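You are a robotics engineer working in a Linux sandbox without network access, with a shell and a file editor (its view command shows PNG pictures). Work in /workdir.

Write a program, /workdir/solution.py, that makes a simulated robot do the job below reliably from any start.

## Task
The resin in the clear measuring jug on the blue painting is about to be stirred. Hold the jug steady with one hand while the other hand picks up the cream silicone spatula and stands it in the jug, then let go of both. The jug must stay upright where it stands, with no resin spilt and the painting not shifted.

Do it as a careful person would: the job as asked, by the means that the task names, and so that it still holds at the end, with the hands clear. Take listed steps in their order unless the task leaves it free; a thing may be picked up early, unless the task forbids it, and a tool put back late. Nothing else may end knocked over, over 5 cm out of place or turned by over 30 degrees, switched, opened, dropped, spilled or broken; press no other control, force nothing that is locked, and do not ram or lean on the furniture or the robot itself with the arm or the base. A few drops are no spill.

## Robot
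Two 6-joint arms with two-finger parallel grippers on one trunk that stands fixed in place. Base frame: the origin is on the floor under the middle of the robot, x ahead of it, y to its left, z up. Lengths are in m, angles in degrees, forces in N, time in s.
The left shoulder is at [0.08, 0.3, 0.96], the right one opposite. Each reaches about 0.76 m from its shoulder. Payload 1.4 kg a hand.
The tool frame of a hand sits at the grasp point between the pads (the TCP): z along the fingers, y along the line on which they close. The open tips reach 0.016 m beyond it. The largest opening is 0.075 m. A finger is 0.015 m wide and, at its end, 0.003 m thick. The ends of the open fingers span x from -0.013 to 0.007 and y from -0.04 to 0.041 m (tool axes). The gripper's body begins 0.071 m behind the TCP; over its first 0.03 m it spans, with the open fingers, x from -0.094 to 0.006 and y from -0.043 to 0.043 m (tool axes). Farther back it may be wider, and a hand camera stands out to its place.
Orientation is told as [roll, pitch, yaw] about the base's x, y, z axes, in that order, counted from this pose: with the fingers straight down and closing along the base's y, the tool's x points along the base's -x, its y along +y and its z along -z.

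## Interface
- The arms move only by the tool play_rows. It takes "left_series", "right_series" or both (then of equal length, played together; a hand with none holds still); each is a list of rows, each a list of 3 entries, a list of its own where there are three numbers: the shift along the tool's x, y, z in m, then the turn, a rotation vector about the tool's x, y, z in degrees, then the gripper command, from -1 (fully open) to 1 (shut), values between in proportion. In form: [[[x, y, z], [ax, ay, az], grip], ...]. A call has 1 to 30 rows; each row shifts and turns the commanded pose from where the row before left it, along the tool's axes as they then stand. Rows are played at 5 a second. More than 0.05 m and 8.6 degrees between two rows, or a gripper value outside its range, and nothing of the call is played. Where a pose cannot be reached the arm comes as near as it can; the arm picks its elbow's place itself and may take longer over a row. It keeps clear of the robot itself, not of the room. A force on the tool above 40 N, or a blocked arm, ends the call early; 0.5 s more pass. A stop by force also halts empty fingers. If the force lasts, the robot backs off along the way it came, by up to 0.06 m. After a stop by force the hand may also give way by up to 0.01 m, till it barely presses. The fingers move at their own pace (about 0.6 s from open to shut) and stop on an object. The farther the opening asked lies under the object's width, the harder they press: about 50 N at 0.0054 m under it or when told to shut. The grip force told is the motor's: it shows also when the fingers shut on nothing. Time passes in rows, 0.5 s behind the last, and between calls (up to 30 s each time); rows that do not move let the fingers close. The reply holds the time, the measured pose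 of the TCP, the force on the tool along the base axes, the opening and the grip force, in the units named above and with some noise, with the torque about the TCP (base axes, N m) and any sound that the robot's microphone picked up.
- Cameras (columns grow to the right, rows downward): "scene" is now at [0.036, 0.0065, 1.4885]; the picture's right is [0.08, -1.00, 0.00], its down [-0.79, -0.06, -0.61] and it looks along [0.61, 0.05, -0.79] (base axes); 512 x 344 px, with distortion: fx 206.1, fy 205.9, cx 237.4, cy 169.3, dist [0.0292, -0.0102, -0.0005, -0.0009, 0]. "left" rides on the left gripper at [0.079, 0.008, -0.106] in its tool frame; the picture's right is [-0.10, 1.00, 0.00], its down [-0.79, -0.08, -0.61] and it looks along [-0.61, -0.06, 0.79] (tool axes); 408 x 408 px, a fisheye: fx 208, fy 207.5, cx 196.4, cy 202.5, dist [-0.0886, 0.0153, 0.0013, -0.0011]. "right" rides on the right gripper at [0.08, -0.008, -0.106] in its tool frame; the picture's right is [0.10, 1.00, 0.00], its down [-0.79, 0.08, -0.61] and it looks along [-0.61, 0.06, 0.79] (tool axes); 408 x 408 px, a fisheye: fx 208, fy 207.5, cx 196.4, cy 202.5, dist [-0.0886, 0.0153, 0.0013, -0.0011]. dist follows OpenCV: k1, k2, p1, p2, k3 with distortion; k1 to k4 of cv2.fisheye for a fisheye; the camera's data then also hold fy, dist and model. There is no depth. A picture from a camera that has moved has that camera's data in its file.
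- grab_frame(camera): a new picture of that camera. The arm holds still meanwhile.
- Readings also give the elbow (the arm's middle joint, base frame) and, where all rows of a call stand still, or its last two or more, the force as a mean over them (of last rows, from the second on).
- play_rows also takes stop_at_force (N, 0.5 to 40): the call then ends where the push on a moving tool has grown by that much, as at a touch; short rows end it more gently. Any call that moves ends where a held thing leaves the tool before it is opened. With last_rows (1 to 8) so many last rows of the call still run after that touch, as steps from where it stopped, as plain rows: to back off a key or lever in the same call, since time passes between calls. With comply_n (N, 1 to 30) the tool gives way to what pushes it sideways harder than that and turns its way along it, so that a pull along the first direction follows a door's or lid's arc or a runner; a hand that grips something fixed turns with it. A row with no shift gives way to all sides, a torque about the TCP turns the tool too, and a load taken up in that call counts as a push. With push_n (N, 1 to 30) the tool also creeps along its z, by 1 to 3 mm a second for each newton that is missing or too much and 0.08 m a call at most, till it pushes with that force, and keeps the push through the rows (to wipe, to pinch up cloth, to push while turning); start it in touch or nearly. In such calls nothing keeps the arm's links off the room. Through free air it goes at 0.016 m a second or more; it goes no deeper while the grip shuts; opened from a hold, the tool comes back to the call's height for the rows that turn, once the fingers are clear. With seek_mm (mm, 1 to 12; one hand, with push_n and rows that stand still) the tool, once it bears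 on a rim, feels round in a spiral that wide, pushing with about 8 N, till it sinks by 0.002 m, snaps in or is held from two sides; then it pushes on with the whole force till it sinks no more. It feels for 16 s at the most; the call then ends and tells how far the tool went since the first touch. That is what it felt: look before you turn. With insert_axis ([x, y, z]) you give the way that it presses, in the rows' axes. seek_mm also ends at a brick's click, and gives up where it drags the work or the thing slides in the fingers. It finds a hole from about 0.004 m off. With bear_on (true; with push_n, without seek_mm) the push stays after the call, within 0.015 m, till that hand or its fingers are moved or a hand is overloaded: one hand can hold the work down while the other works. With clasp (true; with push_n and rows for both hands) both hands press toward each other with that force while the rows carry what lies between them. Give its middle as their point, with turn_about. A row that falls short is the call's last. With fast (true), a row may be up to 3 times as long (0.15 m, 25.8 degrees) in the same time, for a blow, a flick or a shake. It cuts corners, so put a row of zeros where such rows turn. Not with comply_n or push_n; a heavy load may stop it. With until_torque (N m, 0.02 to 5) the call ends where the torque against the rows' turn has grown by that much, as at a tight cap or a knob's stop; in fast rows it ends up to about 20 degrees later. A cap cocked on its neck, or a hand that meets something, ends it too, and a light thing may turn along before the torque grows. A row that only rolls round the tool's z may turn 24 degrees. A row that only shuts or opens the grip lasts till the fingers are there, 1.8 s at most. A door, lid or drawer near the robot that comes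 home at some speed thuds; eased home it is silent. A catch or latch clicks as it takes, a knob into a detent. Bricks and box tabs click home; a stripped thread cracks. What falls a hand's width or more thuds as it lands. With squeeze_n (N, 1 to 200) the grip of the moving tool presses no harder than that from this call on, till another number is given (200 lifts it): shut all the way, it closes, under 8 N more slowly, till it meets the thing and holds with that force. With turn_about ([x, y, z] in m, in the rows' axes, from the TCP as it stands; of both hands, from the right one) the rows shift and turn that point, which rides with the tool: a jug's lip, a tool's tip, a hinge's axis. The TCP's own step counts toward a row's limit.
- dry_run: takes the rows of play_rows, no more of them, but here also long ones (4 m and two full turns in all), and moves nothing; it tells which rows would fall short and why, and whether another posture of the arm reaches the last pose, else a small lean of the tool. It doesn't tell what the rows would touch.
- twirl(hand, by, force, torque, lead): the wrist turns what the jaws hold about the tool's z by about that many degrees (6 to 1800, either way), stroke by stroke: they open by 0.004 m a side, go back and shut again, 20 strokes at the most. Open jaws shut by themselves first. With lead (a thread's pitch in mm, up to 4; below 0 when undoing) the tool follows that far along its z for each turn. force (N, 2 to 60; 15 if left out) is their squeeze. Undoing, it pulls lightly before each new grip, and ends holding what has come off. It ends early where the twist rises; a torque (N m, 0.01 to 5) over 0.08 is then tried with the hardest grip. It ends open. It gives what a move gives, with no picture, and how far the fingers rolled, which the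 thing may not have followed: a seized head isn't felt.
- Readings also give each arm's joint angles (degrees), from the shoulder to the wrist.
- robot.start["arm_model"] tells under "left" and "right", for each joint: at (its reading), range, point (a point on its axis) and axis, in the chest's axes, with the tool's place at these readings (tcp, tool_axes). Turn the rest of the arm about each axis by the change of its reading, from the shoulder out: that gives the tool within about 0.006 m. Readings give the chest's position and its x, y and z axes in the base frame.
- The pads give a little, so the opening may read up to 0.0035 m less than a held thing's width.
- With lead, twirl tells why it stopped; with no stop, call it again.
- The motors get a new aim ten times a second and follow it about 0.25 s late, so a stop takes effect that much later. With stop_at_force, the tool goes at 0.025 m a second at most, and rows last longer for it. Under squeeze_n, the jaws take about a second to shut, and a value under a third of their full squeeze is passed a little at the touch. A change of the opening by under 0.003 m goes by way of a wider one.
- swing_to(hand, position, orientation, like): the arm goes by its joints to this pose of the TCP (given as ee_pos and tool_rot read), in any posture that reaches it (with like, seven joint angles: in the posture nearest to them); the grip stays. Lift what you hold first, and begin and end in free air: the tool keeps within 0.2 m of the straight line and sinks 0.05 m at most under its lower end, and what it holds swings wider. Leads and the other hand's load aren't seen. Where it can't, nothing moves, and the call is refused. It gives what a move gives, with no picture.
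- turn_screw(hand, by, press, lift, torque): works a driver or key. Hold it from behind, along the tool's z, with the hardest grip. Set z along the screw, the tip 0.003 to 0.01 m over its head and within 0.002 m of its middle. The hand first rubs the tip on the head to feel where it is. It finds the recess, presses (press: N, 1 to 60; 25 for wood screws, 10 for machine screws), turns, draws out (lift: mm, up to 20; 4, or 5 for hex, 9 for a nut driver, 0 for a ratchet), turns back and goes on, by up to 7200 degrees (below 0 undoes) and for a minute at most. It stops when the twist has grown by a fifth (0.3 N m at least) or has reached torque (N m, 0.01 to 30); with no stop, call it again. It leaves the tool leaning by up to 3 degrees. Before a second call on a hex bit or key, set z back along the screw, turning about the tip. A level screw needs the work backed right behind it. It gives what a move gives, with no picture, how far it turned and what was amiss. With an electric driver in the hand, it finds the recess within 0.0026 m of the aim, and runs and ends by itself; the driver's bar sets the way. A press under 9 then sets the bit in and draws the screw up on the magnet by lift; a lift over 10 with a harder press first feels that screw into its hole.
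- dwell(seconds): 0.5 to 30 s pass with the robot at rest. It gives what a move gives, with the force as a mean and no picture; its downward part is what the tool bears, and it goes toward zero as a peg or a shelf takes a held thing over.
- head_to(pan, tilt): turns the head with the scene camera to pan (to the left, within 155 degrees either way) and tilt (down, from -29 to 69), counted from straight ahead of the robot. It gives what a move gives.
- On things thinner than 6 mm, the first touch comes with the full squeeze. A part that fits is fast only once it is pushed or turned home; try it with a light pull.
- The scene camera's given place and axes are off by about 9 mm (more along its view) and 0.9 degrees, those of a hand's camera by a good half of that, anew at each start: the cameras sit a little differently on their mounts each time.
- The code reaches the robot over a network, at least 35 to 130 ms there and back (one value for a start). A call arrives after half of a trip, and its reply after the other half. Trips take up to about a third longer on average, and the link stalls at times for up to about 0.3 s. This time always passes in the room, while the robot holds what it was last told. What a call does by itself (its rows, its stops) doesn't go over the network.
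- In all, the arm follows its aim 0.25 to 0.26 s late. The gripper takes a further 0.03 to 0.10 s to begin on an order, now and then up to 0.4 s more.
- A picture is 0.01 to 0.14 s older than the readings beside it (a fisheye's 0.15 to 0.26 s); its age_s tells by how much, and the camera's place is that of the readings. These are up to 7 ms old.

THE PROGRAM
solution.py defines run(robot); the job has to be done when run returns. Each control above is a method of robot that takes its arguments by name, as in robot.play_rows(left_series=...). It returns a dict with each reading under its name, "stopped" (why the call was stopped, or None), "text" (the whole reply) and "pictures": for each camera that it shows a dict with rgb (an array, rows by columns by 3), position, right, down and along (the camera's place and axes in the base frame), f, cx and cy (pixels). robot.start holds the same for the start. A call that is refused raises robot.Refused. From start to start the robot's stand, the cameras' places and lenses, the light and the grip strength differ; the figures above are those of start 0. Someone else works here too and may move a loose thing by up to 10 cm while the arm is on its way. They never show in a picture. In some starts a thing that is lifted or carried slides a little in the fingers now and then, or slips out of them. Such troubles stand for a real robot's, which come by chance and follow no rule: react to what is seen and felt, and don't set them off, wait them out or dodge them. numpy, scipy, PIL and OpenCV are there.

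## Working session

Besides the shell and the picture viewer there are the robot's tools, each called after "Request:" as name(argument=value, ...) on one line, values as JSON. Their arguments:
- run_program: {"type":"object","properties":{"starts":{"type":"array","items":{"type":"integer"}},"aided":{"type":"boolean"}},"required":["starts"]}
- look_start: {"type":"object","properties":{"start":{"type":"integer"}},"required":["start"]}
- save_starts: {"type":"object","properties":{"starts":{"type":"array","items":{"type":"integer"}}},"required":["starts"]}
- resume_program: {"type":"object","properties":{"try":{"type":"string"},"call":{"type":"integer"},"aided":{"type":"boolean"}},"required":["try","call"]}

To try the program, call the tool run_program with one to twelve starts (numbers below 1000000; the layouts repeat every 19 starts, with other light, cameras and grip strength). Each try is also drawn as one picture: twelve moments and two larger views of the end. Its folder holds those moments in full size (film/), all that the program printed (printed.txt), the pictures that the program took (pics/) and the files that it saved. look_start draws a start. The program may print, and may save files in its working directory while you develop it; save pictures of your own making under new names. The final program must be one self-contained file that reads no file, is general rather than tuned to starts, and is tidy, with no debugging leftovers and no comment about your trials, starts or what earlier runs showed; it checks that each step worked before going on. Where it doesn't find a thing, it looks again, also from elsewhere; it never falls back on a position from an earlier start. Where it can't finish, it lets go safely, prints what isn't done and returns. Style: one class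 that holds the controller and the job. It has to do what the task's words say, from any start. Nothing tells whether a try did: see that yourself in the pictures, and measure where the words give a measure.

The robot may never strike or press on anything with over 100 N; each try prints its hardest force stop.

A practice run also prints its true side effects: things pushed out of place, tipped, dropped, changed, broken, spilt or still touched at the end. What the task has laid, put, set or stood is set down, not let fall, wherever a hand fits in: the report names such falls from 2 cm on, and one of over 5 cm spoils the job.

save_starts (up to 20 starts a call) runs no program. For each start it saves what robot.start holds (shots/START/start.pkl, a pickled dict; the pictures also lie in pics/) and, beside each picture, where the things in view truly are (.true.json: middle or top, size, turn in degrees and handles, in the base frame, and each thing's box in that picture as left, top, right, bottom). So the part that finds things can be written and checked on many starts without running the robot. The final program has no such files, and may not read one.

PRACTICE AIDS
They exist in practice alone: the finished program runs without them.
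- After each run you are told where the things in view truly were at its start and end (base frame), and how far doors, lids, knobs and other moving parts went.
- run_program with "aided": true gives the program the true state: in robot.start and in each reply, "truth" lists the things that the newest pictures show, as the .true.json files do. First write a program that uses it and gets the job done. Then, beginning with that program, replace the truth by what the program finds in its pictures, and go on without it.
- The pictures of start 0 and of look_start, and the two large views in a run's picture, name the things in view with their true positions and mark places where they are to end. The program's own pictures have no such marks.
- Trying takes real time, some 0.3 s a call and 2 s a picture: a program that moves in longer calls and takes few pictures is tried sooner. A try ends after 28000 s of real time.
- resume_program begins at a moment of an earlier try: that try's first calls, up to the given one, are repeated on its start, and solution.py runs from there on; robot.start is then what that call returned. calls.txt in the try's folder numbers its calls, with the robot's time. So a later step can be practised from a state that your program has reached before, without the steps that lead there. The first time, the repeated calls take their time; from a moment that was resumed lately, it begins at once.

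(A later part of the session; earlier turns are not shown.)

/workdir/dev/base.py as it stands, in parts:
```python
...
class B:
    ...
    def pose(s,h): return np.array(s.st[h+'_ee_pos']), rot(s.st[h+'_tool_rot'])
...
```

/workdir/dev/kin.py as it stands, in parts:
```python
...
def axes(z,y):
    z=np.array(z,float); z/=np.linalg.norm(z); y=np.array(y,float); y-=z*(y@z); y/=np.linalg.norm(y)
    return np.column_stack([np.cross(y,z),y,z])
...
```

View /workdir/dev/a.png

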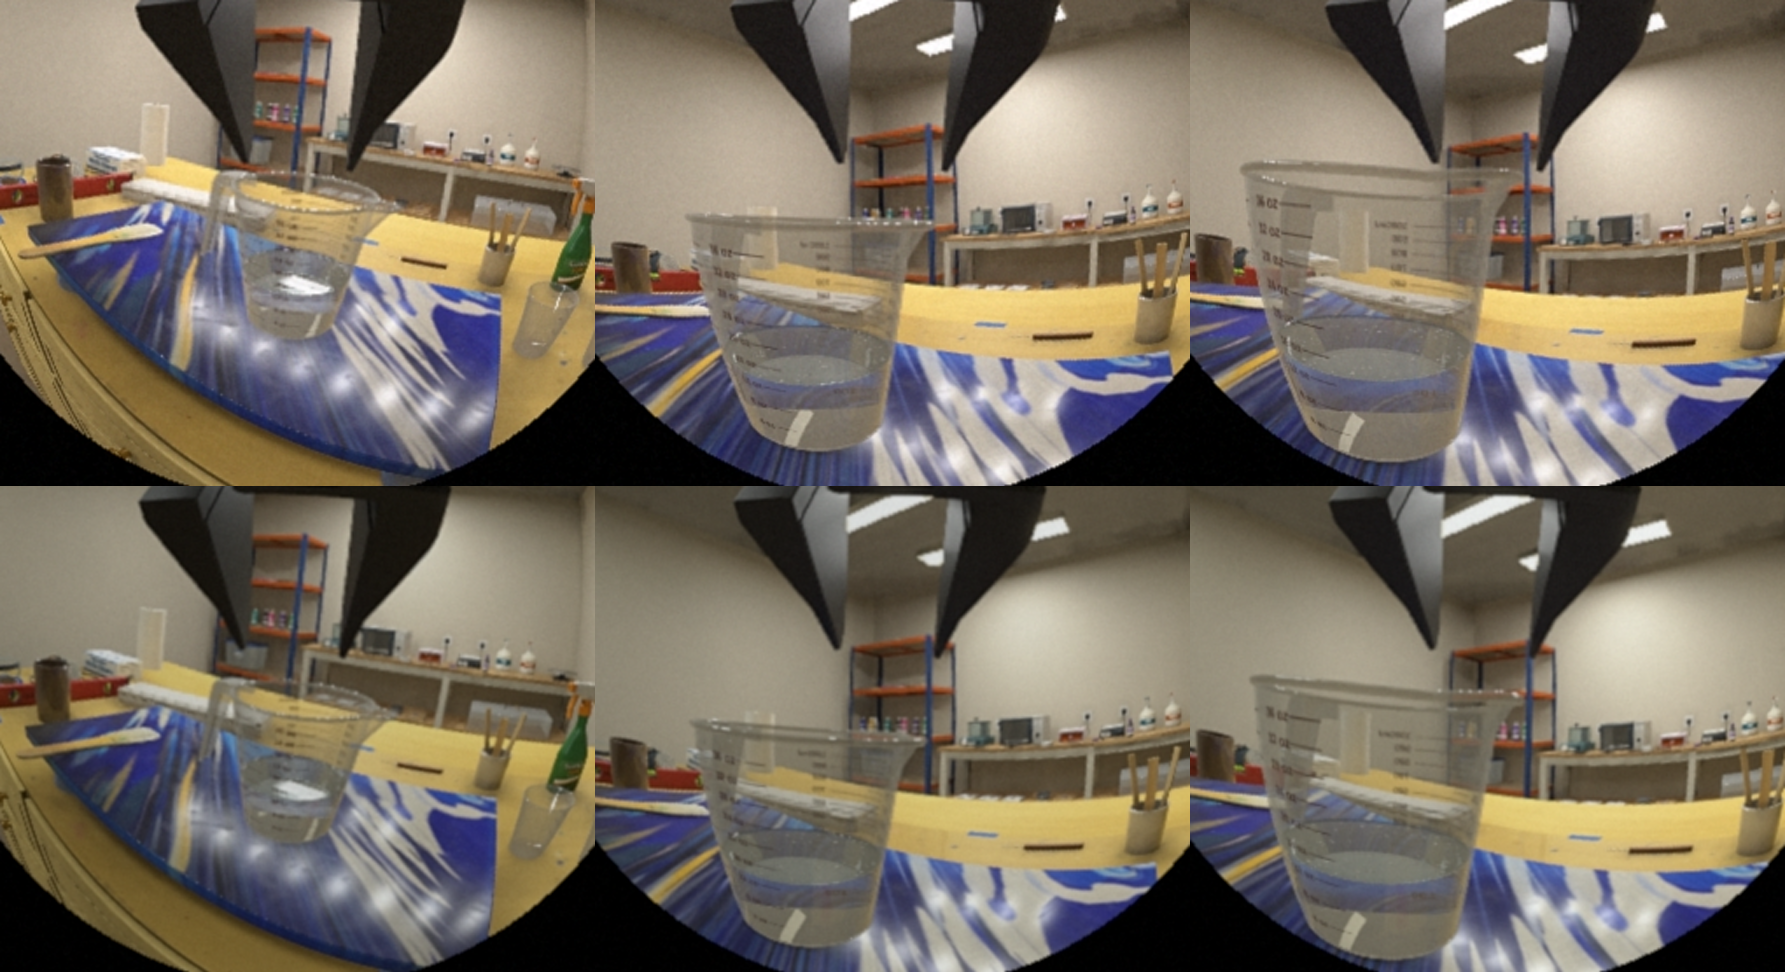

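```bash
cd /workdir; cat > dev/see.py <<'E'
from types import SimpleNamespace
import cv2
import numpy as np
from scipy import ndimage
from scipy.spatial.transform import Rotation
UP=np.array([0.,0.,1.])
PAINTING=(0.305,0.61,0.018)
def heading(azimuth, dip=0.0):
    azimuth, dip = np.broadcast_arrays(np.radians(azimuth), np.radians(dip))
    return np.stack([np.cos(azimuth)*np.cos(dip), np.sin(azimuth)*np.cos(dip), -np.sin(dip)], -1)
def turn(rotvec): return Rotation.from_rotvec(rotvec, degrees=True).as_matrix()
def make_view(picture):
    u,_,v=np.linalg.svd(np.column_stack([picture['right'],picture['down'],picture['along']]))
    rgb=np.asarray(picture['rgb'],np.float32)
    lens=np.array([[picture['f'],0,picture['cx']],[0,picture['fy'],picture['cy']],[0,0,1.]])
    fisheye=picture['model']=='fisheye'
    valid=np.ones(rgb.shape[:2],np.float32)
    if fisheye:
        rows,cols=np.indices(valid.shape)
        valid[np.hypot(cols-picture['cx'],rows-picture['cy'])>0.93*picture['f']]=0
    return SimpleNamespace(rgb=rgb,valid=valid,eye=np.array(picture['position'],float),axes=u@v,lens=lens,dist=np.array(picture['dist'],float),fisheye=fisheye)
def moved(view,error,pivot):
    spin=turn(error[3:6])
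    return SimpleNamespace(**{**vars(view),'eye':pivot+error[:3]+spin@(view.eye-pivot),'axes':spin@view.axes})
def project(view,points):
    x,y,z=np.moveaxis((points-view.eye)@view.axes,-1,0); k=view.dist
    if view.fisheye:
        radius=np.hypot(x,y)+1e-12; angle=np.arctan2(radius,z); square=np.minimum(angle**2,1.9)
        gain=angle*(1+square*np.polyval(k[::-1],square))/radius; u,v=x*gain,y*gain
    else:
        x,y=x/np.maximum(z,1e-3),y/np.maximum(z,1e-3); square=np.minimum(x*x+y*y,3.0)
        gain=1+square*(k[0]+square*(k[1]+square*k[4]))
        u=x*gain+2*k[2]*x*y+k[3]*(square+2*x*x); v=y*gain+2*k[3]*x*y+k[2]*(square+2*y*y)
    return np.stack([u,v],-1)*np.diag(view.lens)[:2]+view.lens[:2,2]
def rays(view,pixels):
    undo=cv2.fisheye.undistortPoints if view.fisheye else cv2.undistortPoints
    flat=undo(np.asarray(pixels,float).reshape(-1,1,2),view.lens,view.dist).reshape(-1,2)
    return np.c_[flat,np.ones(len(flat))]@view.axes.T
def sample(image,pixels):
    return ndimage.map_coordinates(image,[pixels[...,1],pixels[...,0]],order=1,mode='constant')
def blueness(view):
    return np.clip(np.log((view.rgb[...,2]+10)/(view.rgb[...,0]+10)),-0.75,0.35)/0.6
def painting_outline(pose,eye):
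    """points, tangents, inner points"""
    centre=np.array(pose[:3]); out=[]
    for side in range(4):
        outward,along=heading(pose[3]+90*side),heading(pose[3]+90*side+90)
        half,span=PAINTING[side%2]/2,PAINTING[1-side%2]/2
        drop=PAINTING[2] if (eye-centre)@outward>half else 0.0
        line=centre+half*outward-drop*UP+np.linspace(-0.96*span,0.96*span,int(span*200))[:,None]*along
        out.append((line,line+0.001*along,line-0.005*outward+0.3*drop*UP))
    return np.concatenate(out,1)
def fit(model,guess,spread,start=None,search=True,debug=None):
    """model(x) -> [(view, feature, outline)]"""
    guess,spread=np.array(guess,float),np.array(spread,float)
    state=np.zeros(len(guess)) if start is None else (np.array(start)-guess)/spread
    rng=np.random.default_rng(0)
    def pixels(s): return np.concatenate([project(v,o[0]) for v,_,o in model(guess+s*spread)])
    def profiles(reach,blur):
        steps=np.arange(-reach-3*blur,reach+3*blur+.1,0.5); tables,normals,seen=[],[],[]
        for view,feature,outline in model(guess+state*spread):
            at,ahead,inner=project(view,outline)
            normal=(ahead-at)[:,::-1]*[1,-1]
            normal/=np.linalg.norm(normal,axis=1,keepdims=True)+1e-12
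            normal*=np.where(((at-inner)*normal).sum(1)<0,-1,1)[:,None]
            grid=at[:,None]+steps[:,None]*normal[:,None]
            table=-ndimage.gaussian_filter1d(sample(feature,grid),2*blur,order=1,axis=1)*5*blur
            good=ndimage.minimum_filter1d(sample(view.valid,grid),int(8*blur)|1,axis=1)>0.99
            cut=slice(int(6*blur),len(steps)-int(6*blur))
            tables.append((table*good)[:,cut]); normals.append(normal); seen.append(good[:,len(steps)//2])
        normal,at=np.concatenate(normals),pixels(state)
        slope=np.stack([((pixels(state+1e-3*d)-at)*normal).sum(1)*1e3 for d in np.eye(len(state))],1)
        return np.concatenate(tables),slope,np.concatenate(seen),at,normal
    if search:
        for reach,blur,scatter in ((40,2.0,1.2),(12,1.0,0.3)):
            table,slope,seen,_,_=profiles(reach,blur)
            table=np.pad(np.tanh(table),((0,0),(1,1)))
            mean,cov=np.zeros(len(state)),np.eye(len(state))*scatter**2
            for k in range(14):
                smooth=ndimage.gaussian_filter1d(table,max(0.1,reach/5*0.7**k),axis=1)
                smooth/=max(np.percentile(smooth.max(1),90),0.1)
                tries=rng.multivariate_normal(mean,cov,800)
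                index=np.clip(np.rint(2*(tries@slope.T+reach))+1,0,table.shape[1]-1).astype(int)
                score=smooth[np.arange(len(table)),index].sum(1)-0.5*((state+tries)**2).sum(1)
                best=tries[np.argsort(score)[-80:]]
                mean,cov=best.mean(0),1.1*np.cov(best.T)+1e-8*np.eye(len(state))
            state=state+mean
    for reach in (4,3,2,2):
        table,slope,seen,at,normal=profiles(reach,1.0)
        steps=np.arange(-reach,reach+.1,0.5); rows=np.arange(len(table))
        peak=np.argmax(table*np.exp(-0.5*(steps/reach)**2),1).clip(1,len(steps)-2)
        before,top,after=(table[rows,peak+d] for d in (-1,0,1))
        offset=steps[peak]+np.clip(0.25*(before-after)/np.minimum(before-2*top+after,-1e-6),-1,1)
        strength=np.tanh(np.maximum(top,0))**2; step=np.zeros(len(state))
        for _ in range(5):
            miss=offset-slope@step; weight=strength/(1+(miss/(0.3*reach))**2)
            step=np.linalg.solve(slope.T*weight@slope+np.eye(len(state)),slope.T*weight@offset-state)
        state=state+step
    hit=(top>0.3)&(np.abs(miss)<1.5)
    sizes=np.cumsum([o.shape[1] for _,_,o in model(guess+state*spread)])[:-1]
    support=[h.sum()/max(s.sum(),10) for h,s in zip(np.split(hit,sizes),np.split(seen,sizes))]
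    if debug is not None: debug.update(at=at,edge=at+offset[:,None]*normal,hit=hit,seen=seen,sizes=sizes,miss=miss)
    return guess+state*spread,support
def find_painting(view):
    blue=(cv2.GaussianBlur(blueness(view),(0,0),1.5)>-0.5)
    strong=blueness(view)>0.4
    strong=cv2.morphologyEx(strong.astype(np.uint8),cv2.MORPH_CLOSE,np.ones((9,9),np.uint8))
    strong=cv2.morphologyEx(strong,cv2.MORPH_OPEN,np.ones((5,5),np.uint8))
    count,labels,stats,_=cv2.connectedComponentsWithStats(strong)
    if count<2: return None
    rows,cols=np.nonzero(labels==1+np.argmax(stats[1:,cv2.CC_STAT_AREA]))
    d=rays(view,np.c_[cols,rows]); flat=(d[:,:2]/np.maximum(-d[:,2:],0.1)).astype(np.float32)
    middle,size,angle=cv2.minAreaRect(flat)
    depth=PAINTING[1]/max(size); yaw=(angle+(90 if size[0]>size[1] else 0)+90)%180-90
    guess=np.r_[view.eye+depth*np.r_[middle,-1],yaw,0,0]
    feature=blueness(view)
    def model(x):
        v=moved(view,np.r_[0,0,0,x[4:],0],view.eye)
        return [(v,feature,painting_outline(x[:4],v.eye))]
    x,support=fit(model,guess,[.03,.03,.03,3,.6,.6])
    return x,support,guess
E
cat > dev/p1.py <<'E'
import pickle,sys,time
sys.path.insert(0,'dev')
from see import *
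np.set_printoptions(precision=1,suppress=True,linewidth=200)
for s in (0,2,3,4,6,7,8,9,10,11,12,13):
    log=pickle.load(open(f'runs/008_start{s}/log.pkl','rb'))
    t={x['name']:x for x in log[0][3]}; c=np.array(t['pour painting']['centre'])+[0,0,.009]
    t0=time.time(); x,sup,g=find_painting(make_view(log[0][1]))
    print(s,(g[:3]-c)*1000,g[3].round(1),(x[:3]-c)*1000,x[3:],np.array(sup)*100,'%.2f'%(time.time()-t0))
E
python dev/p1.py
```

```text
0 [ 539.  -346.7 -566.3] -89.8 [ 539.8 -413.8 -554.2] [-88.6   0.6  -0.1] [65.9] 0.08
2 [ 396.1  185.9 -460.8] 1.9 [ 478.7  185.5 -444.2] [1.  0.  0.8] [50.5] 0.05
3 [ 542.8 -377.1 -556.2] 89.9 [ 548.  -446.8 -547.3] [90.5  0.6 -0.1] [65.4] 0.04
4 [ 619.6  214.4 -474.2] -0.0 [ 599.6  221.1 -445.7] [ 2.7 -0.   0.1] [54.4] 0.04
6 [-10.8  -1.3  -8.6] 2.0 [-12.9  -4.6  -7.2] [ 2.3 -0.3  0.4] [94.] 0.04
7 [ 470.8  216.6 -467.7] 1.8 [ 549.1  211.  -444.3] [ 1.9 -0.   0.9] [50.5] 0.04
8 [ -8.1 -10.6   6.4] 0.8 [ -6.6 -11.3   6.6] [ 0.9 -0.1  0.3] [90.1] 0.04
9 [ -1.  -11.5  -3.4] 2.2 [ -5.7 -10.6  -6.5] [ 2.3 -0.1  0.7] [93.4] 0.04
10 [ 2.6 20.1 13. ] 1.7 [-3.2 14.8  9.5] [ 1.8 -0.4  0.8] [89.] 0.04
11 [ 435.1  222.  -433.6] 0.6 [ 490.4  196.8 -393.6] [ 1.2 -0.1  0.8] [44.] 0.04
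12 [ 893.  -731.2 -843.9] -88.7 [ 909.8 -697.1 -841.1] [-88.3  -0.4   0.2] [53.3] 0.04
13 [ 549.  -587.4 -560.8] -85.3 [ 533.5 -528.8 -559.2] [-87.1  -0.3   0.5] [64.8] 0.04
```

```bash
cd /workdir; python - <<'E'
import re
s=open('dev/see.py').read()
a=s.index("    blue=(cv2.Gauss"); b=s.index("    d=rays(view,np.c_[cols,rows])")
s=s[:a]+'''    blue=cv2.morphologyEx((blueness(view)>0.15).astype(np.uint8),cv2.MORPH_OPEN,np.ones((3,3),np.uint8))
    patches,count=ndimage.label(ndimage.uniform_filter(blue.astype(float),21)>0.15)
    if count==0: return None
    rows,cols=np.nonzero(blue*(patches==1+np.argmax(np.bincount(patches.ravel())[1:])))
'''+s[b:]
open('dev/see.py','w').write(s)
E
cat >> dev/p1.py <<'E'
print()
for s in range(19):
    import json
    st=pickle.load(open(f'shots/{s}/start.pkl','rb')); p=st['pictures']['scene']
    import glob
    tr=json.load(open(glob.glob(f'shots/{s}/pics/*scene.true.json')[0])); tr=tr if isinstance(tr,list) else tr['things']
    c=np.array([x for x in tr if x['name']=='pour painting'][0]['centre'])+[0,0,.009]
    x,sup,g=find_painting(make_view(p))
    print(s,(g[:3]-c)*1000,g[3].round(1),(x[:3]-c)*1000,x[3:],np.array(sup)*100)
E
python dev/p1.py
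```

```text
0 [-2.6  6.6 -9.3] 1.5 [-2.6  3.3 -8.1] [ 1.7 -0.3  0.3] [91.8] 0.06
2 [-26.1 -10.8  -0.1] 1.6 [-16.5 -10.8   5.3] [ 1.5 -0.1 -0.3] [92.9] 0.05
3 [  7.4 -16.1 -11.1] 1.8 [  6.5 -12.3 -10.9] [1.1 0.1 0.4] [91.8] 0.05
4 [-4.9  5.1  0.8] 2.1 [-5.6  4.  -3.1] [ 2.  -0.2  0.6] [87.9] 0.05
6 [-10.5  -2.4  -7.6] 2.8 [-12.9  -4.8  -7.3] [ 2.3 -0.3  0.4] [94.] 0.05
7 [-2.8  7.5 -7.7] 2.0 [ -5.3   4.7 -10.8] [ 1.6 -0.4  0.7] [91.8] 0.05
8 [-10.7 -11.3   6.8] 1.4 [ -6.6 -11.5   6.6] [ 0.9 -0.1  0.3] [90.1] 0.05
9 [ -4.  -11.8  -0.8] 2.5 [ -5.7 -10.7  -6.4] [ 2.3 -0.1  0.7] [93.4] 0.05
10 [-0.3 19.4 15. ] 2.0 [-3.3 14.7  9.5] [ 1.8 -0.4  0.8] [89.] 0.05
11 [3.1 9.  6.6] 1.5 [-2.4  5.4  0. ] [ 1.4 -0.3  0.9] [90.7] 0.05
12 [ 1.4 -9.2 -5.5] 1.8 [ 2.8 -9.5 -3.3] [ 1.7 -0.2  0.2] [91.8] 0.05
13 [-16.5 -14.3   0.8] 3.1 [-9.8 -8.2  2.6] [ 2.9  0.3 -0.1] [91.8] 0.05

0 [-4.7  6.7 -8.7] 1.4 [-3.3  2.8 -8.9] [ 1.7 -0.3  0.3] [91.2]
1 [-15.9 -19.1   3.3] 1.9 [-10.3 -17.9   8.3] [ 1.7 -0.  -0.2] [78.]
2 [-27.4 -14.6   0.5] 2.6 [-17.7 -14.6   6.3] [ 1.7 -0.1 -0.4] [87.4]
3 [  0.  -15.  -11.1] 2.0 [  3.4  -9.9 -14.2] [1.5 0.2 0.6] [90.1]
4 [-2.5  4.3 -0.5] 2.4 [-5.6  1.2 -2.2] [ 2.4 -0.3  0.5] [76.9]
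5 [ 10.4 -19.9   1. ] 0.3 [  7.5 -22.2   1.1] [ 0.8 -0.3  0.5] [85.2]
6 [-11.7  -3.2  -5.2] 1.5 [-11.2  -6.9  -6.7] [ 2.4 -0.3  0.4] [94.]
7 [ 1.9  7.1 -8.1] 2.8 [-4.4  3.  -9.8] [ 1.9 -0.5  0.6] [74.2]
8 [-13.5 -10.9   7.4] 0.8 [ -7.8 -14.4   7.9] [ 1.1 -0.3  0.3] [84.6]
9 [ -7.  -10.6  -2.5] 3.3 [ -9.4 -12.3  -5.7] [ 2.7 -0.3  0.6] [85.2]
10 [-1.1 19.6 14.1] 2.2 [-4.  13.   9.7] [ 2.  -0.6  0.7] [80.8]
11 [2.4 6.5 7.1] 2.2 [-2.   2.4  0.9] [ 1.7 -0.5  0.9] [84.1]
12 [ 0.7 -9.1 -5.9] 1.6 [  2.3 -11.5  -2.5] [ 2.  -0.3  0.1] [86.8]
13 [-16.1  -9.2  -0.7] 3.6 [-8.8 -5.8  5. ] [ 3.2  0.1 -0.3] [80.2]
14 [-13.6   7.1 -10.3] 2.4 [-7.8  1.3 -7.2] [ 2.2 -0.5  0. ] [86.8]
15 [ -7.9   3.1 -20.8] 2.1 [ -2.    0.5 -14. ] [ 2.1 -0.3 -0.2] [80.2]
16 [-8.7 -0.1  8.3] 3.0 [-4.1 -2.2  5.4] [ 2.6 -0.2  0.3] [84.1]
17 [ 6.1  2.  -8.2] 1.9 [ 3.8 -5.8 -7.9] [ 1.5 -0.7  0.4] [85.2]
18 [ -8.8  -8.1 -16. ] 2.6 [ -2.7 -12.2 -18.7] [ 2.1 -0.3  0.2] [83.5]
```

```bash
cd /workdir; cat >> dev/see.py <<'E'
JUG_HEIGHT,JUG_FOOT,JUG_WALL,JUG_RIM=0.140,0.0455,0.0615,0.0645
def jug_outline(foot,eye,n=1):
    """foot (...,3) -> (3,...,N,3)"""
    foot=np.asarray(foot,float)[...,None,:]; to=eye-foot
    facing=np.degrees(np.arctan2(to[...,1],to[...,0]))
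    flare=(JUG_WALL-JUG_FOOT)/JUG_HEIGHT
    half=np.degrees(np.arccos(np.clip((JUG_FOOT+flare*to[...,2])/np.hypot(to[...,0],to[...,1]),0,0.95)))
    rise=np.linspace(0.004,JUG_HEIGHT-0.008,24*n)[:,None]; parts=[]
    for side in (-1,1):
        out=heading(facing+side*half); at=foot+out*(JUG_FOOT+flare*rise)+rise*UP
        parts.append((at,at+0.001*(UP+flare*out),at-0.005*out))
    around=facing+half*np.linspace(-0.8,0.8,16*n); at=foot+JUG_FOOT*heading(around)
    parts.append((at,at+0.001*heading(around+90),at+0.005*UP))
    above=to[...,2]>JUG_HEIGHT
    around=facing+180*above+np.where(above,180-half,half)*np.linspace(-0.85,0.85,24*n); at=foot+JUG_RIM*heading(around)+JUG_HEIGHT*UP
    parts.append((at,at+0.001*heading(around+90),at-0.005*UP))
    return np.concatenate(parts,-2)
SP_S=np.array([0,0.003,0.010,0.04,0.10,0.135,0.155,0.17,0.20,0.236,0.242,0.244])
SP_W=np.array([0.004,0.008,0.0105,0.0118,0.0105,0.011,0.016,0.0215,0.0235,0.0235,0.020,0.015])
def spatula_outline(butt,axes,eye):
    """axes columns: along, across, normal"""
    s=np.linspace(0.004,0.238,48); w=np.interp(s,SP_S,SP_W)[:,None]; t=np.interp(s,[0,0.19,0.244],[0.004,0.004,0.002])[:,None]
    mid=butt+s[:,None]*axes[:,0]; to=(eye-mid)@axes
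    m=np.c_[-to[:,2],to[:,1]]*np.c_[w,t]; m/=np.linalg.norm(m,axis=1,keepdims=True)
    out=(m*np.c_[w,t])@axes[:,1:].T; parts=[]
    for side in (-1,1):
        at=mid+side*out; parts.append((at,at+0.1*np.gradient(at,axis=0),mid))
    for end,width,n in ((0.244,0.015,7),(0.0,0.003,2)):
        at=butt+end*axes[:,0]+np.linspace(-width,width,n)[:,None]*axes[:,1]
        parts.append((at,at+0.001*axes[:,1],at+0.02*(0.122-end)*axes[:,0]))
    return np.concatenate(parts,1)
def flat_axes(yaw): return np.column_stack([heading(yaw),heading(yaw+90),UP])
E
cat > dev/u.py <<'E'
import pickle,sys,time
sys.path.insert(0,'/workdir/dev')
from see import *
from kin import rot
np.set_printoptions(precision=1,suppress=True,linewidth=200)
FULL=(0,2,3,6,8,9,10,11,12,13)
def load(s,run='008'):
    log=pickle.load(open(f'/workdir/runs/{run}_start{s}/log.pkl','rb')); t={x['name']:x for x in log[0][3]}
    P=np.r_[np.array(t['pour painting']['centre'])+[0,0,.009],1.5]; J=np.r_[t['jug']['top'][:2],0.938]; S=np.array(t['silicone spatula']['centre'])-[0.122,0,0]
    return log,P,J,S
def overlay(view,pts,scale=3,crop=None,cols=((0,255,0),(0,0,255),(255,255,0),(255,0,255))):
    im=cv2.resize(view.rgb[...,::-1].astype(np.uint8),None,fx=scale,fy=scale,interpolation=cv2.INTER_CUBIC)
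    for P,col in zip(pts,cols):
        uv=((project(view,P) if P.shape[-1]==3 else P)+.5)*scale-.5
        for u in uv.reshape(-1,2):
            if np.all(np.abs(u)<1e4): cv2.circle(im,tuple((u*16).astype(int)),18,col,-1,cv2.LINE_AA,4)
    if view.fisheye: im=im[::-1,::-1]
    if crop is not None: im=im[int(crop[1]*scale):int(crop[3]*scale),int(crop[0]*scale):int(crop[2]*scale)]
    return np.ascontiguousarray(im)
def sheet(ims,n):
    ims=list(ims)
    while len(ims)%n: ims.append(ims[0]*0)
    cv2.imwrite('/workdir/dev/a.png',np.vstack([np.hstack(ims[i:i+n]) for i in range(0,len(ims),n)]))
E
cat > dev/p2.py <<'E'
from u import *
ims=[]
for s in FULL:
    log,P,J,S=load(s); out=[]
    for i in (1,2,11):
        c,p,st,_=log[i]; v=make_view(p); tcp=np.array(st[c+'_ee_pos']); f=blueness(v)
        def model(x):
            w=moved(v,x,tcp); return [(w,f,painting_outline(P,v.eye))]
        x,sup=fit(model,np.zeros(6),[.01]*3+[3]*3)
        out.append(f'{x[:3]*1000} {x[3:]} {sup[0]:.2f}'); w=moved(v,x,tcp)
        if s in (0,10) : ims.append(overlay(w,[painting_outline(P,w.eye)[0],jug_outline(J,w.eye)[0],spatula_outline(S,flat_axes(0),w.eye)[0]],2.5,(40,190,290,390) if i!=11 else (90,190,340,390)))
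    print(s,' | '.join(out))
sheet(ims,3)
E
cd dev; python p2.py
```

```text
0 [-6.7 -4.4  7.6] [-4.  -1.7  3.1] 0.92 | [-5.1 -5.3  8.6] [-4.  -1.5  3.3] 0.92 | [-4.7  2.9  1.5] [ 3.5 -1.  -1.6] 0.76
2 [-5.8 -3.8 13.9] [-0.9 -3.1  2.2] 0.86 | [-5.7 -5.7 15.4] [-0.8 -2.8  2.9] 0.94 | [-7.7  2.9  0.4] [-0.9 -0.5  1.8] 0.77
3 [-7.6  3.1 19.5] [ 7.  -1.7 -1.4] 0.91 | [-0.9  0.3 22.6] [ 7.1 -0.9 -0.7] 0.96 | [5.7 0.  0.6] [-0.9  0.4  1.5] 0.75
6 [-7.4 -4.6 -1.3] [-2.6  1.8  1.9] 0.90 | [-5.1 -4.7 -1.1] [-2.7  1.8  2. ] 0.91 | [-6.6 -1.1  2.2] [-2.8 -0.6  1.3] 0.76
8 [11.2  8.2 -4.5] [-2.2  2.6  0.6] 0.90 | [ 6.1  7.9 -6.2] [-2.3  1.9  1. ] 0.92 | [-13.1  -1.1   6. ] [-1.9 -1.2 -1.4] 0.77
9 [-18.7  -9.1  11.1] [-1.5 -1.5  1.7] 0.86 | [-15.7 -11.5  12. ] [-1.4 -1.2  2.3] 0.92 | [-0.4  2.2  8. ] [-2.3 -2.   1.2] 0.76
10 [ 2.2 -1.8 -2.7] [-1.   4.1 -1.8] 0.89 | [-0.3  1.1 -2.6] [-1.4  3.7 -1.2] 0.92 | [ 0.   5.7 -0.4] [0.6 2.2 1. ] 0.73
11 [-5.4  7.7  3.2] [ 1.5 -0.1 -0.3] 0.88 | [1.3 3.  4.3] [1.6 0.9 0.4] 0.92 | [ 3.  11.2 -0.7] [-0.1  3.   1.8] 0.73
12 [-27.9  -8.1   7.9] [-2.3 -1.4  0.6] 0.93 | [-20.2 -11.4  10.2] [-1.9 -1.3  2.1] 0.91 | [-3.7  0.2 -0.9] [ 1.2 -0.2 -1. ] 0.74
13 [15.4  7.9  0.4] [-2.  -0.   0.1] 0.92 | [14.   9.5  1. ] [-2.2 -0.2  0.2] 0.93 | [-11.8   2.6   4.7] [ 0.2 -2.1 -2. ] 0.81
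```

View /workdir/dev/a.png

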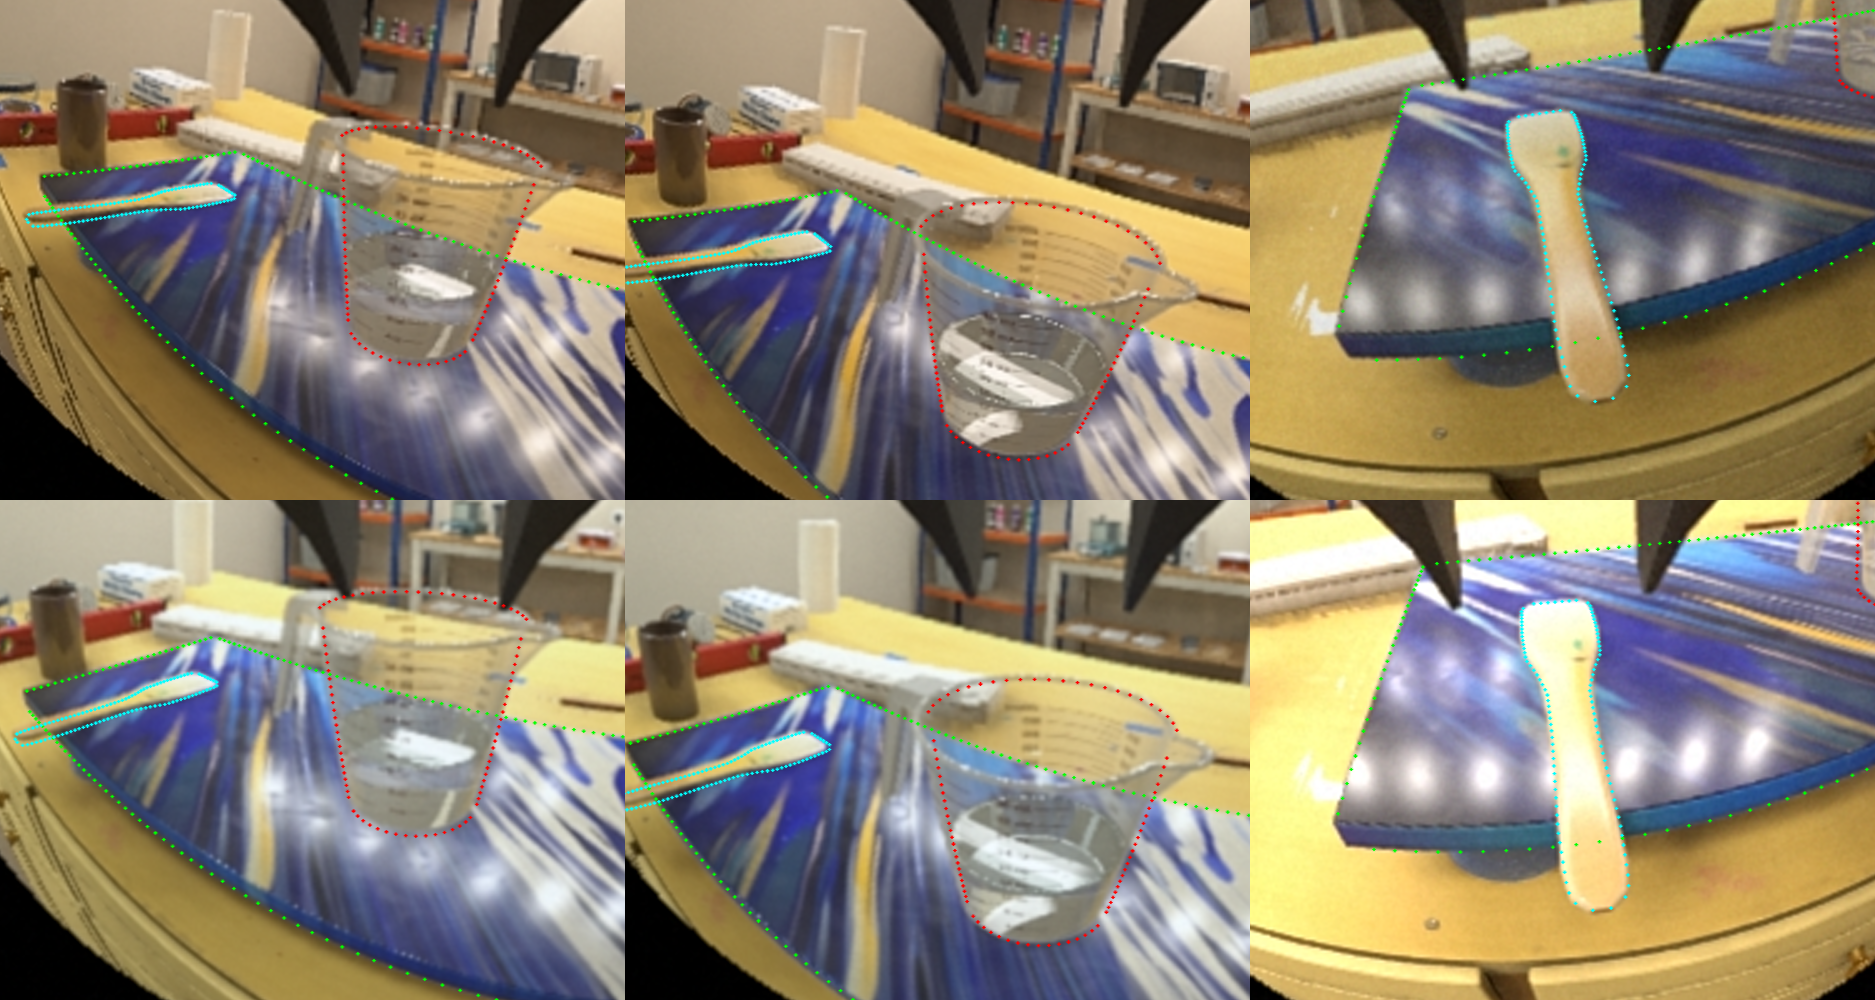

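```bash
cd /workdir; cat >> dev/see.py <<'E'
def colours(view,points):
    pixels=project(view,points); good=sample(view.valid,pixels)>0.99
    return np.stack([sample(view.rgb[...,c],pixels[good]) for c in range(3)],-1)
def likeness(view,colour):
    return -np.log(np.linalg.norm(cv2.GaussianBlur(view.rgb,(0,0),0.6)-colour,axis=-1)+0.2*np.mean(colour))/0.6
def jug_feature(view,foot):
    at,_,inner=jug_outline(foot,view.eye)[:,:48]
    return likeness(view,np.median(colours(view,at+0.8*(inner-at)),0))
def paleness(view):
    r,g,b=np.moveaxis(view.rgb,-1,0)
    return np.clip(r+0.5*g-0.75*b,0,None)/np.percentile(r,80)*3
E
cat > dev/p3.py <<'E'
from u import *
ims=[]; D={}
for s in FULL:
    log,P,J,S=load(s); out=[]; x0=np.zeros(6); sp=[.01]*3+[3]*3
    for i in (1,4,6):
        c,p,st,_=log[i]; v=make_view(p); tcp=np.array(st[c+'_ee_pos']); f=blueness(v)
        if i==1:
            x0,sup=fit(lambda x:[(moved(v,x,tcp),f,painting_outline(P,v.eye))],x0,sp)
        w=moved(v,x0,tcp); g=jug_feature(w,J)
        def model(x):
            w2=moved(v,x,tcp); return [(w2,f,painting_outline(P,w.eye)),(w2,g,jug_outline(J+np.r_[x[6:],0],w2.eye))]
        d={}
        x,sup=fit(model,np.r_[x0,0,0],[.006]*3+[1.5]*3+[.004 if i==1 else .0005]*2,debug=d); x0=x[:6]
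        D.setdefault(i,[]).append(np.where(d['hit'],d['miss'],np.nan)[d['sizes'][0]:])
        out.append(f'{x[:3]*1000} {x[3:6]} {x[6:]*1000} {sup[0]:.2f} {sup[1]:.2f}'); w=moved(v,x,tcp)
        if s in (8,12) : ims.append(overlay(w,[d['at'],d['edge'][d['hit']]],2.3,(50,190,310,400)))
    print(s,' | '.join(out))
sheet(ims,3)
import warnings; warnings.simplefilter('ignore')
for i in D: print(i,np.nanmean(np.nanmean(D[i],0).reshape(-1,4),1))
E
cd dev; python p3.py
```

```text
0 [-5.7 -8.2  2. ] [-3.7 -2.4  3.4] [ 1.2 -1.8] 0.91 0.82 | [-3.3 -3.  -1.8] [-3.9 -2.8  2.2] [ 0. -0.] 0.83 0.71 | [-2.1 -3.9 -1.6] [-4.2 -2.9  1.7] [0. 0.] 0.72 0.74
2 [-5.1 -6.9  8.8] [-0.6 -3.6  2.5] [ 1.1 -1.6] 0.82 0.75 | [-4.7 -3.9  7.7] [-1.4 -4.2  2.6] [ 0. -0.] 0.88 0.84 | [-5.6 -5.2  9. ] [-1.9 -4.2  1.8] [-0.  0.] 0.75 0.68
3 [-7.4  2.1 16.4] [ 7.  -2.1 -1.4] [ 1.9 -2.5] 0.92 0.93 | [-9.7  4.8 20. ] [ 6.1 -1.4  0.7] [ 0. -0.] 0.88 0.73 | [-12.7   1.3  22.1] [ 5.7 -1.1  0.3] [0. 0.] 0.85 0.84
6 [-6.5 -8.7 -7.7] [-2.2  1.   2.2] [ 0.5 -1.7] 0.89 0.86 | [ -6.1  -5.4 -10.3] [-2.   0.2  1.8] [ 0. -0.] 0.84 0.67 | [ -1.5  -4.6 -10.3] [-2.2  0.5  1.4] [-0.  0.] 0.72 0.64
8 [11.6  6.6 -6.9] [-2.1  2.3  0.7] [-1.1 -1.2] 0.91 0.72 | [15.5 14.5 -6.6] [-1.4  2.3  0.6] [-0.  -0.1] 0.89 0.75 | [15.6 12.  -6.4] [-1.6  2.1  0.1] [-0.  0.] 0.79 0.73
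9 [-17.7 -13.2   4.6] [-1.1 -2.2  1.9] [ 0.7 -1.6] 0.87 0.86 | [-15.  -11.6  -0.1] [-1.8 -2.5  1.5] [ 0. -0.] 0.77 0.75 | [-15.3 -14.3  -1.5] [-1.8 -2.6  1.4] [0. 0.] 0.71 0.75
10 [ 2.9 -4.8 -6.8] [-0.7  3.7 -1.6] [ 0.1 -1.5] 0.87 0.75 | [ 5.9  3.9 -9.6] [-0.1  4.5 -1.2] [ 0.  -0.1] 0.91 0.67 | [  6.9   1.5 -11.2] [-0.4  4.6 -1.2] [0. 0.] 0.69 0.71
11 [-4.6  4.3 -2.3] [ 1.8 -0.7 -0.1] [ 1.6 -1.3] 0.87 0.86 | [-3.9 10.1  1.3] [0.9 0.2 0.4] [ 0. -0.] 0.87 0.79 | [-5.7  7.5 -0.4] [1.  0.1 0.3] [0. 0.] 0.69 0.75
12 [-26.8 -12.2   2.2] [-1.9 -2.   0.9] [ 1.9 -1.3] 0.91 0.83 | [-19.8  -6.   -1.5] [-2.3 -2.6  0.7] [-0. -0.] 0.83 0.71 | [-20.5  -8.   -1.1] [-2.2 -2.6  0.8] [0. 0.] 0.73 0.77
13 [15.8  4.5 -4.8] [-1.7 -0.7  0.3] [ 3.2 -2. ] 0.91 0.75 | [19.  14.6 -0.7] [-1.5  0.1 -0.1] [-0.  -0.1] 0.88 0.80 | [19.3 13.6  0.7] [-1.6 -0.1 -0.4] [-0.  0.] 0.83 0.73
1 [-0.1  0.5  0.2  0.5  0.9  0.8 -0.1  0.2  0.4  0.5  0.9  0.8 -0.6 -0.2 -0.2 -0.6  0.8  0.5  0.5  0.6  0.7 -0.3]
4 [-0.2  0.1  0.   0.5 -0.1  0.8 -0.3  0.  -0.1 -0.1  0.6 -1.  -0.1 -0.  -0.4  0.8  0.4  0.1  0.   0.2 -0.3 -0.7]
6 [-0.9 -0.7 -0.2  0.1  0.3  0.5 -0.8 -0.3 -0.1 -0.   0.6 -0.   nan  nan  nan -0.4  0.  -0.7 -0.1  0.1 -0.3  0.1]
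```

View /workdir/dev/a.png

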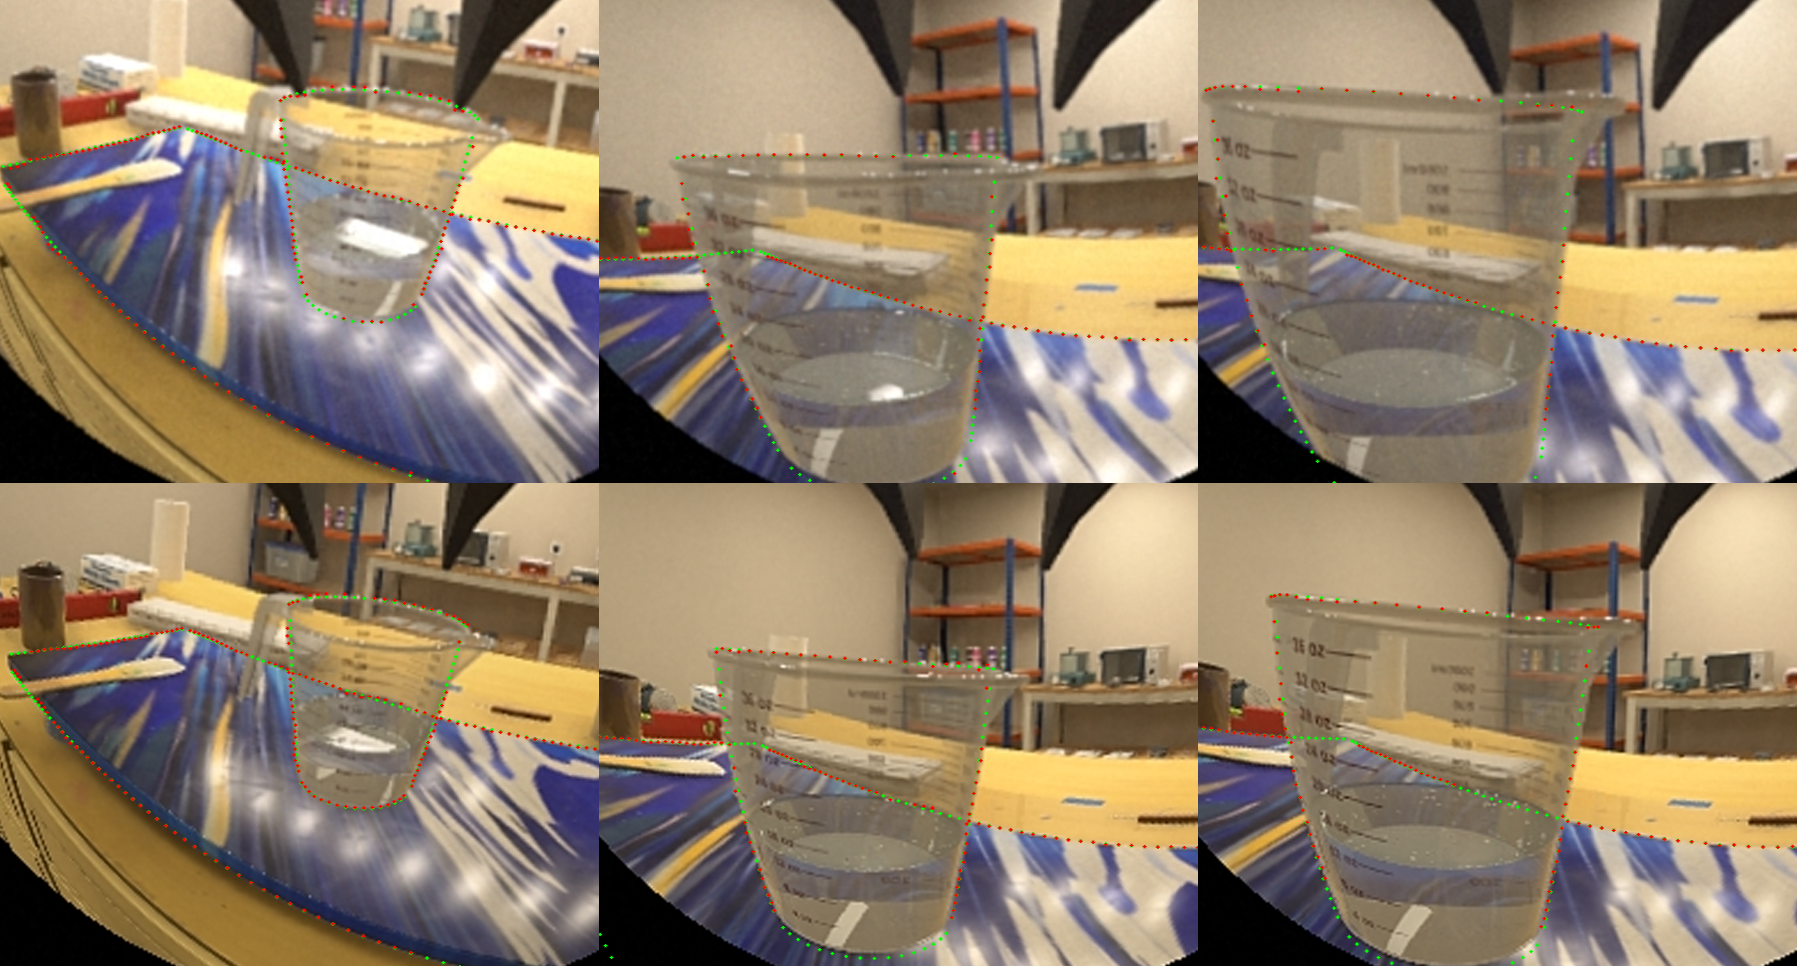

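```bash
cd /workdir; cat > dev/p4.py <<'E'
from u import *
ims=[]
for s in (12,13):
    log,P,J,S=load(s)
    st=pickle.load(open(f'/workdir/shots/{s}/start.pkl','rb'))
    for c,p,r in (('right',st['pictures']['right'],st),log[1][:3],log[11][:3]):
        v=make_view(p); tcp=np.array(r[c+'_ee_pos']); R=rot(r[c+'_tool_rot']); w=r[c+'_grip_width']/2
        pts=np.array([[x,sg*(w+y),z] for sg in (-1,1) for x,y,z in ((0.007,0,0.016),(0.007,0,0),(0.007,0,-0.02),(0.007,0,-0.04))])
        pt2=np.array([[x,sg*(w+y),z] for sg in (-1,1) for x,y,z in ((-0.013,0,0.0),(-0.033,0,-0.02),(-0.053,0,-0.04))])
        ims.append(overlay(v,[tcp+pts@R.T,tcp+pt2@R.T],2.5,(90,70,330,260)))
sheet(ims,3)
E
cd dev; python p4.py
```

```text
(no output)
```

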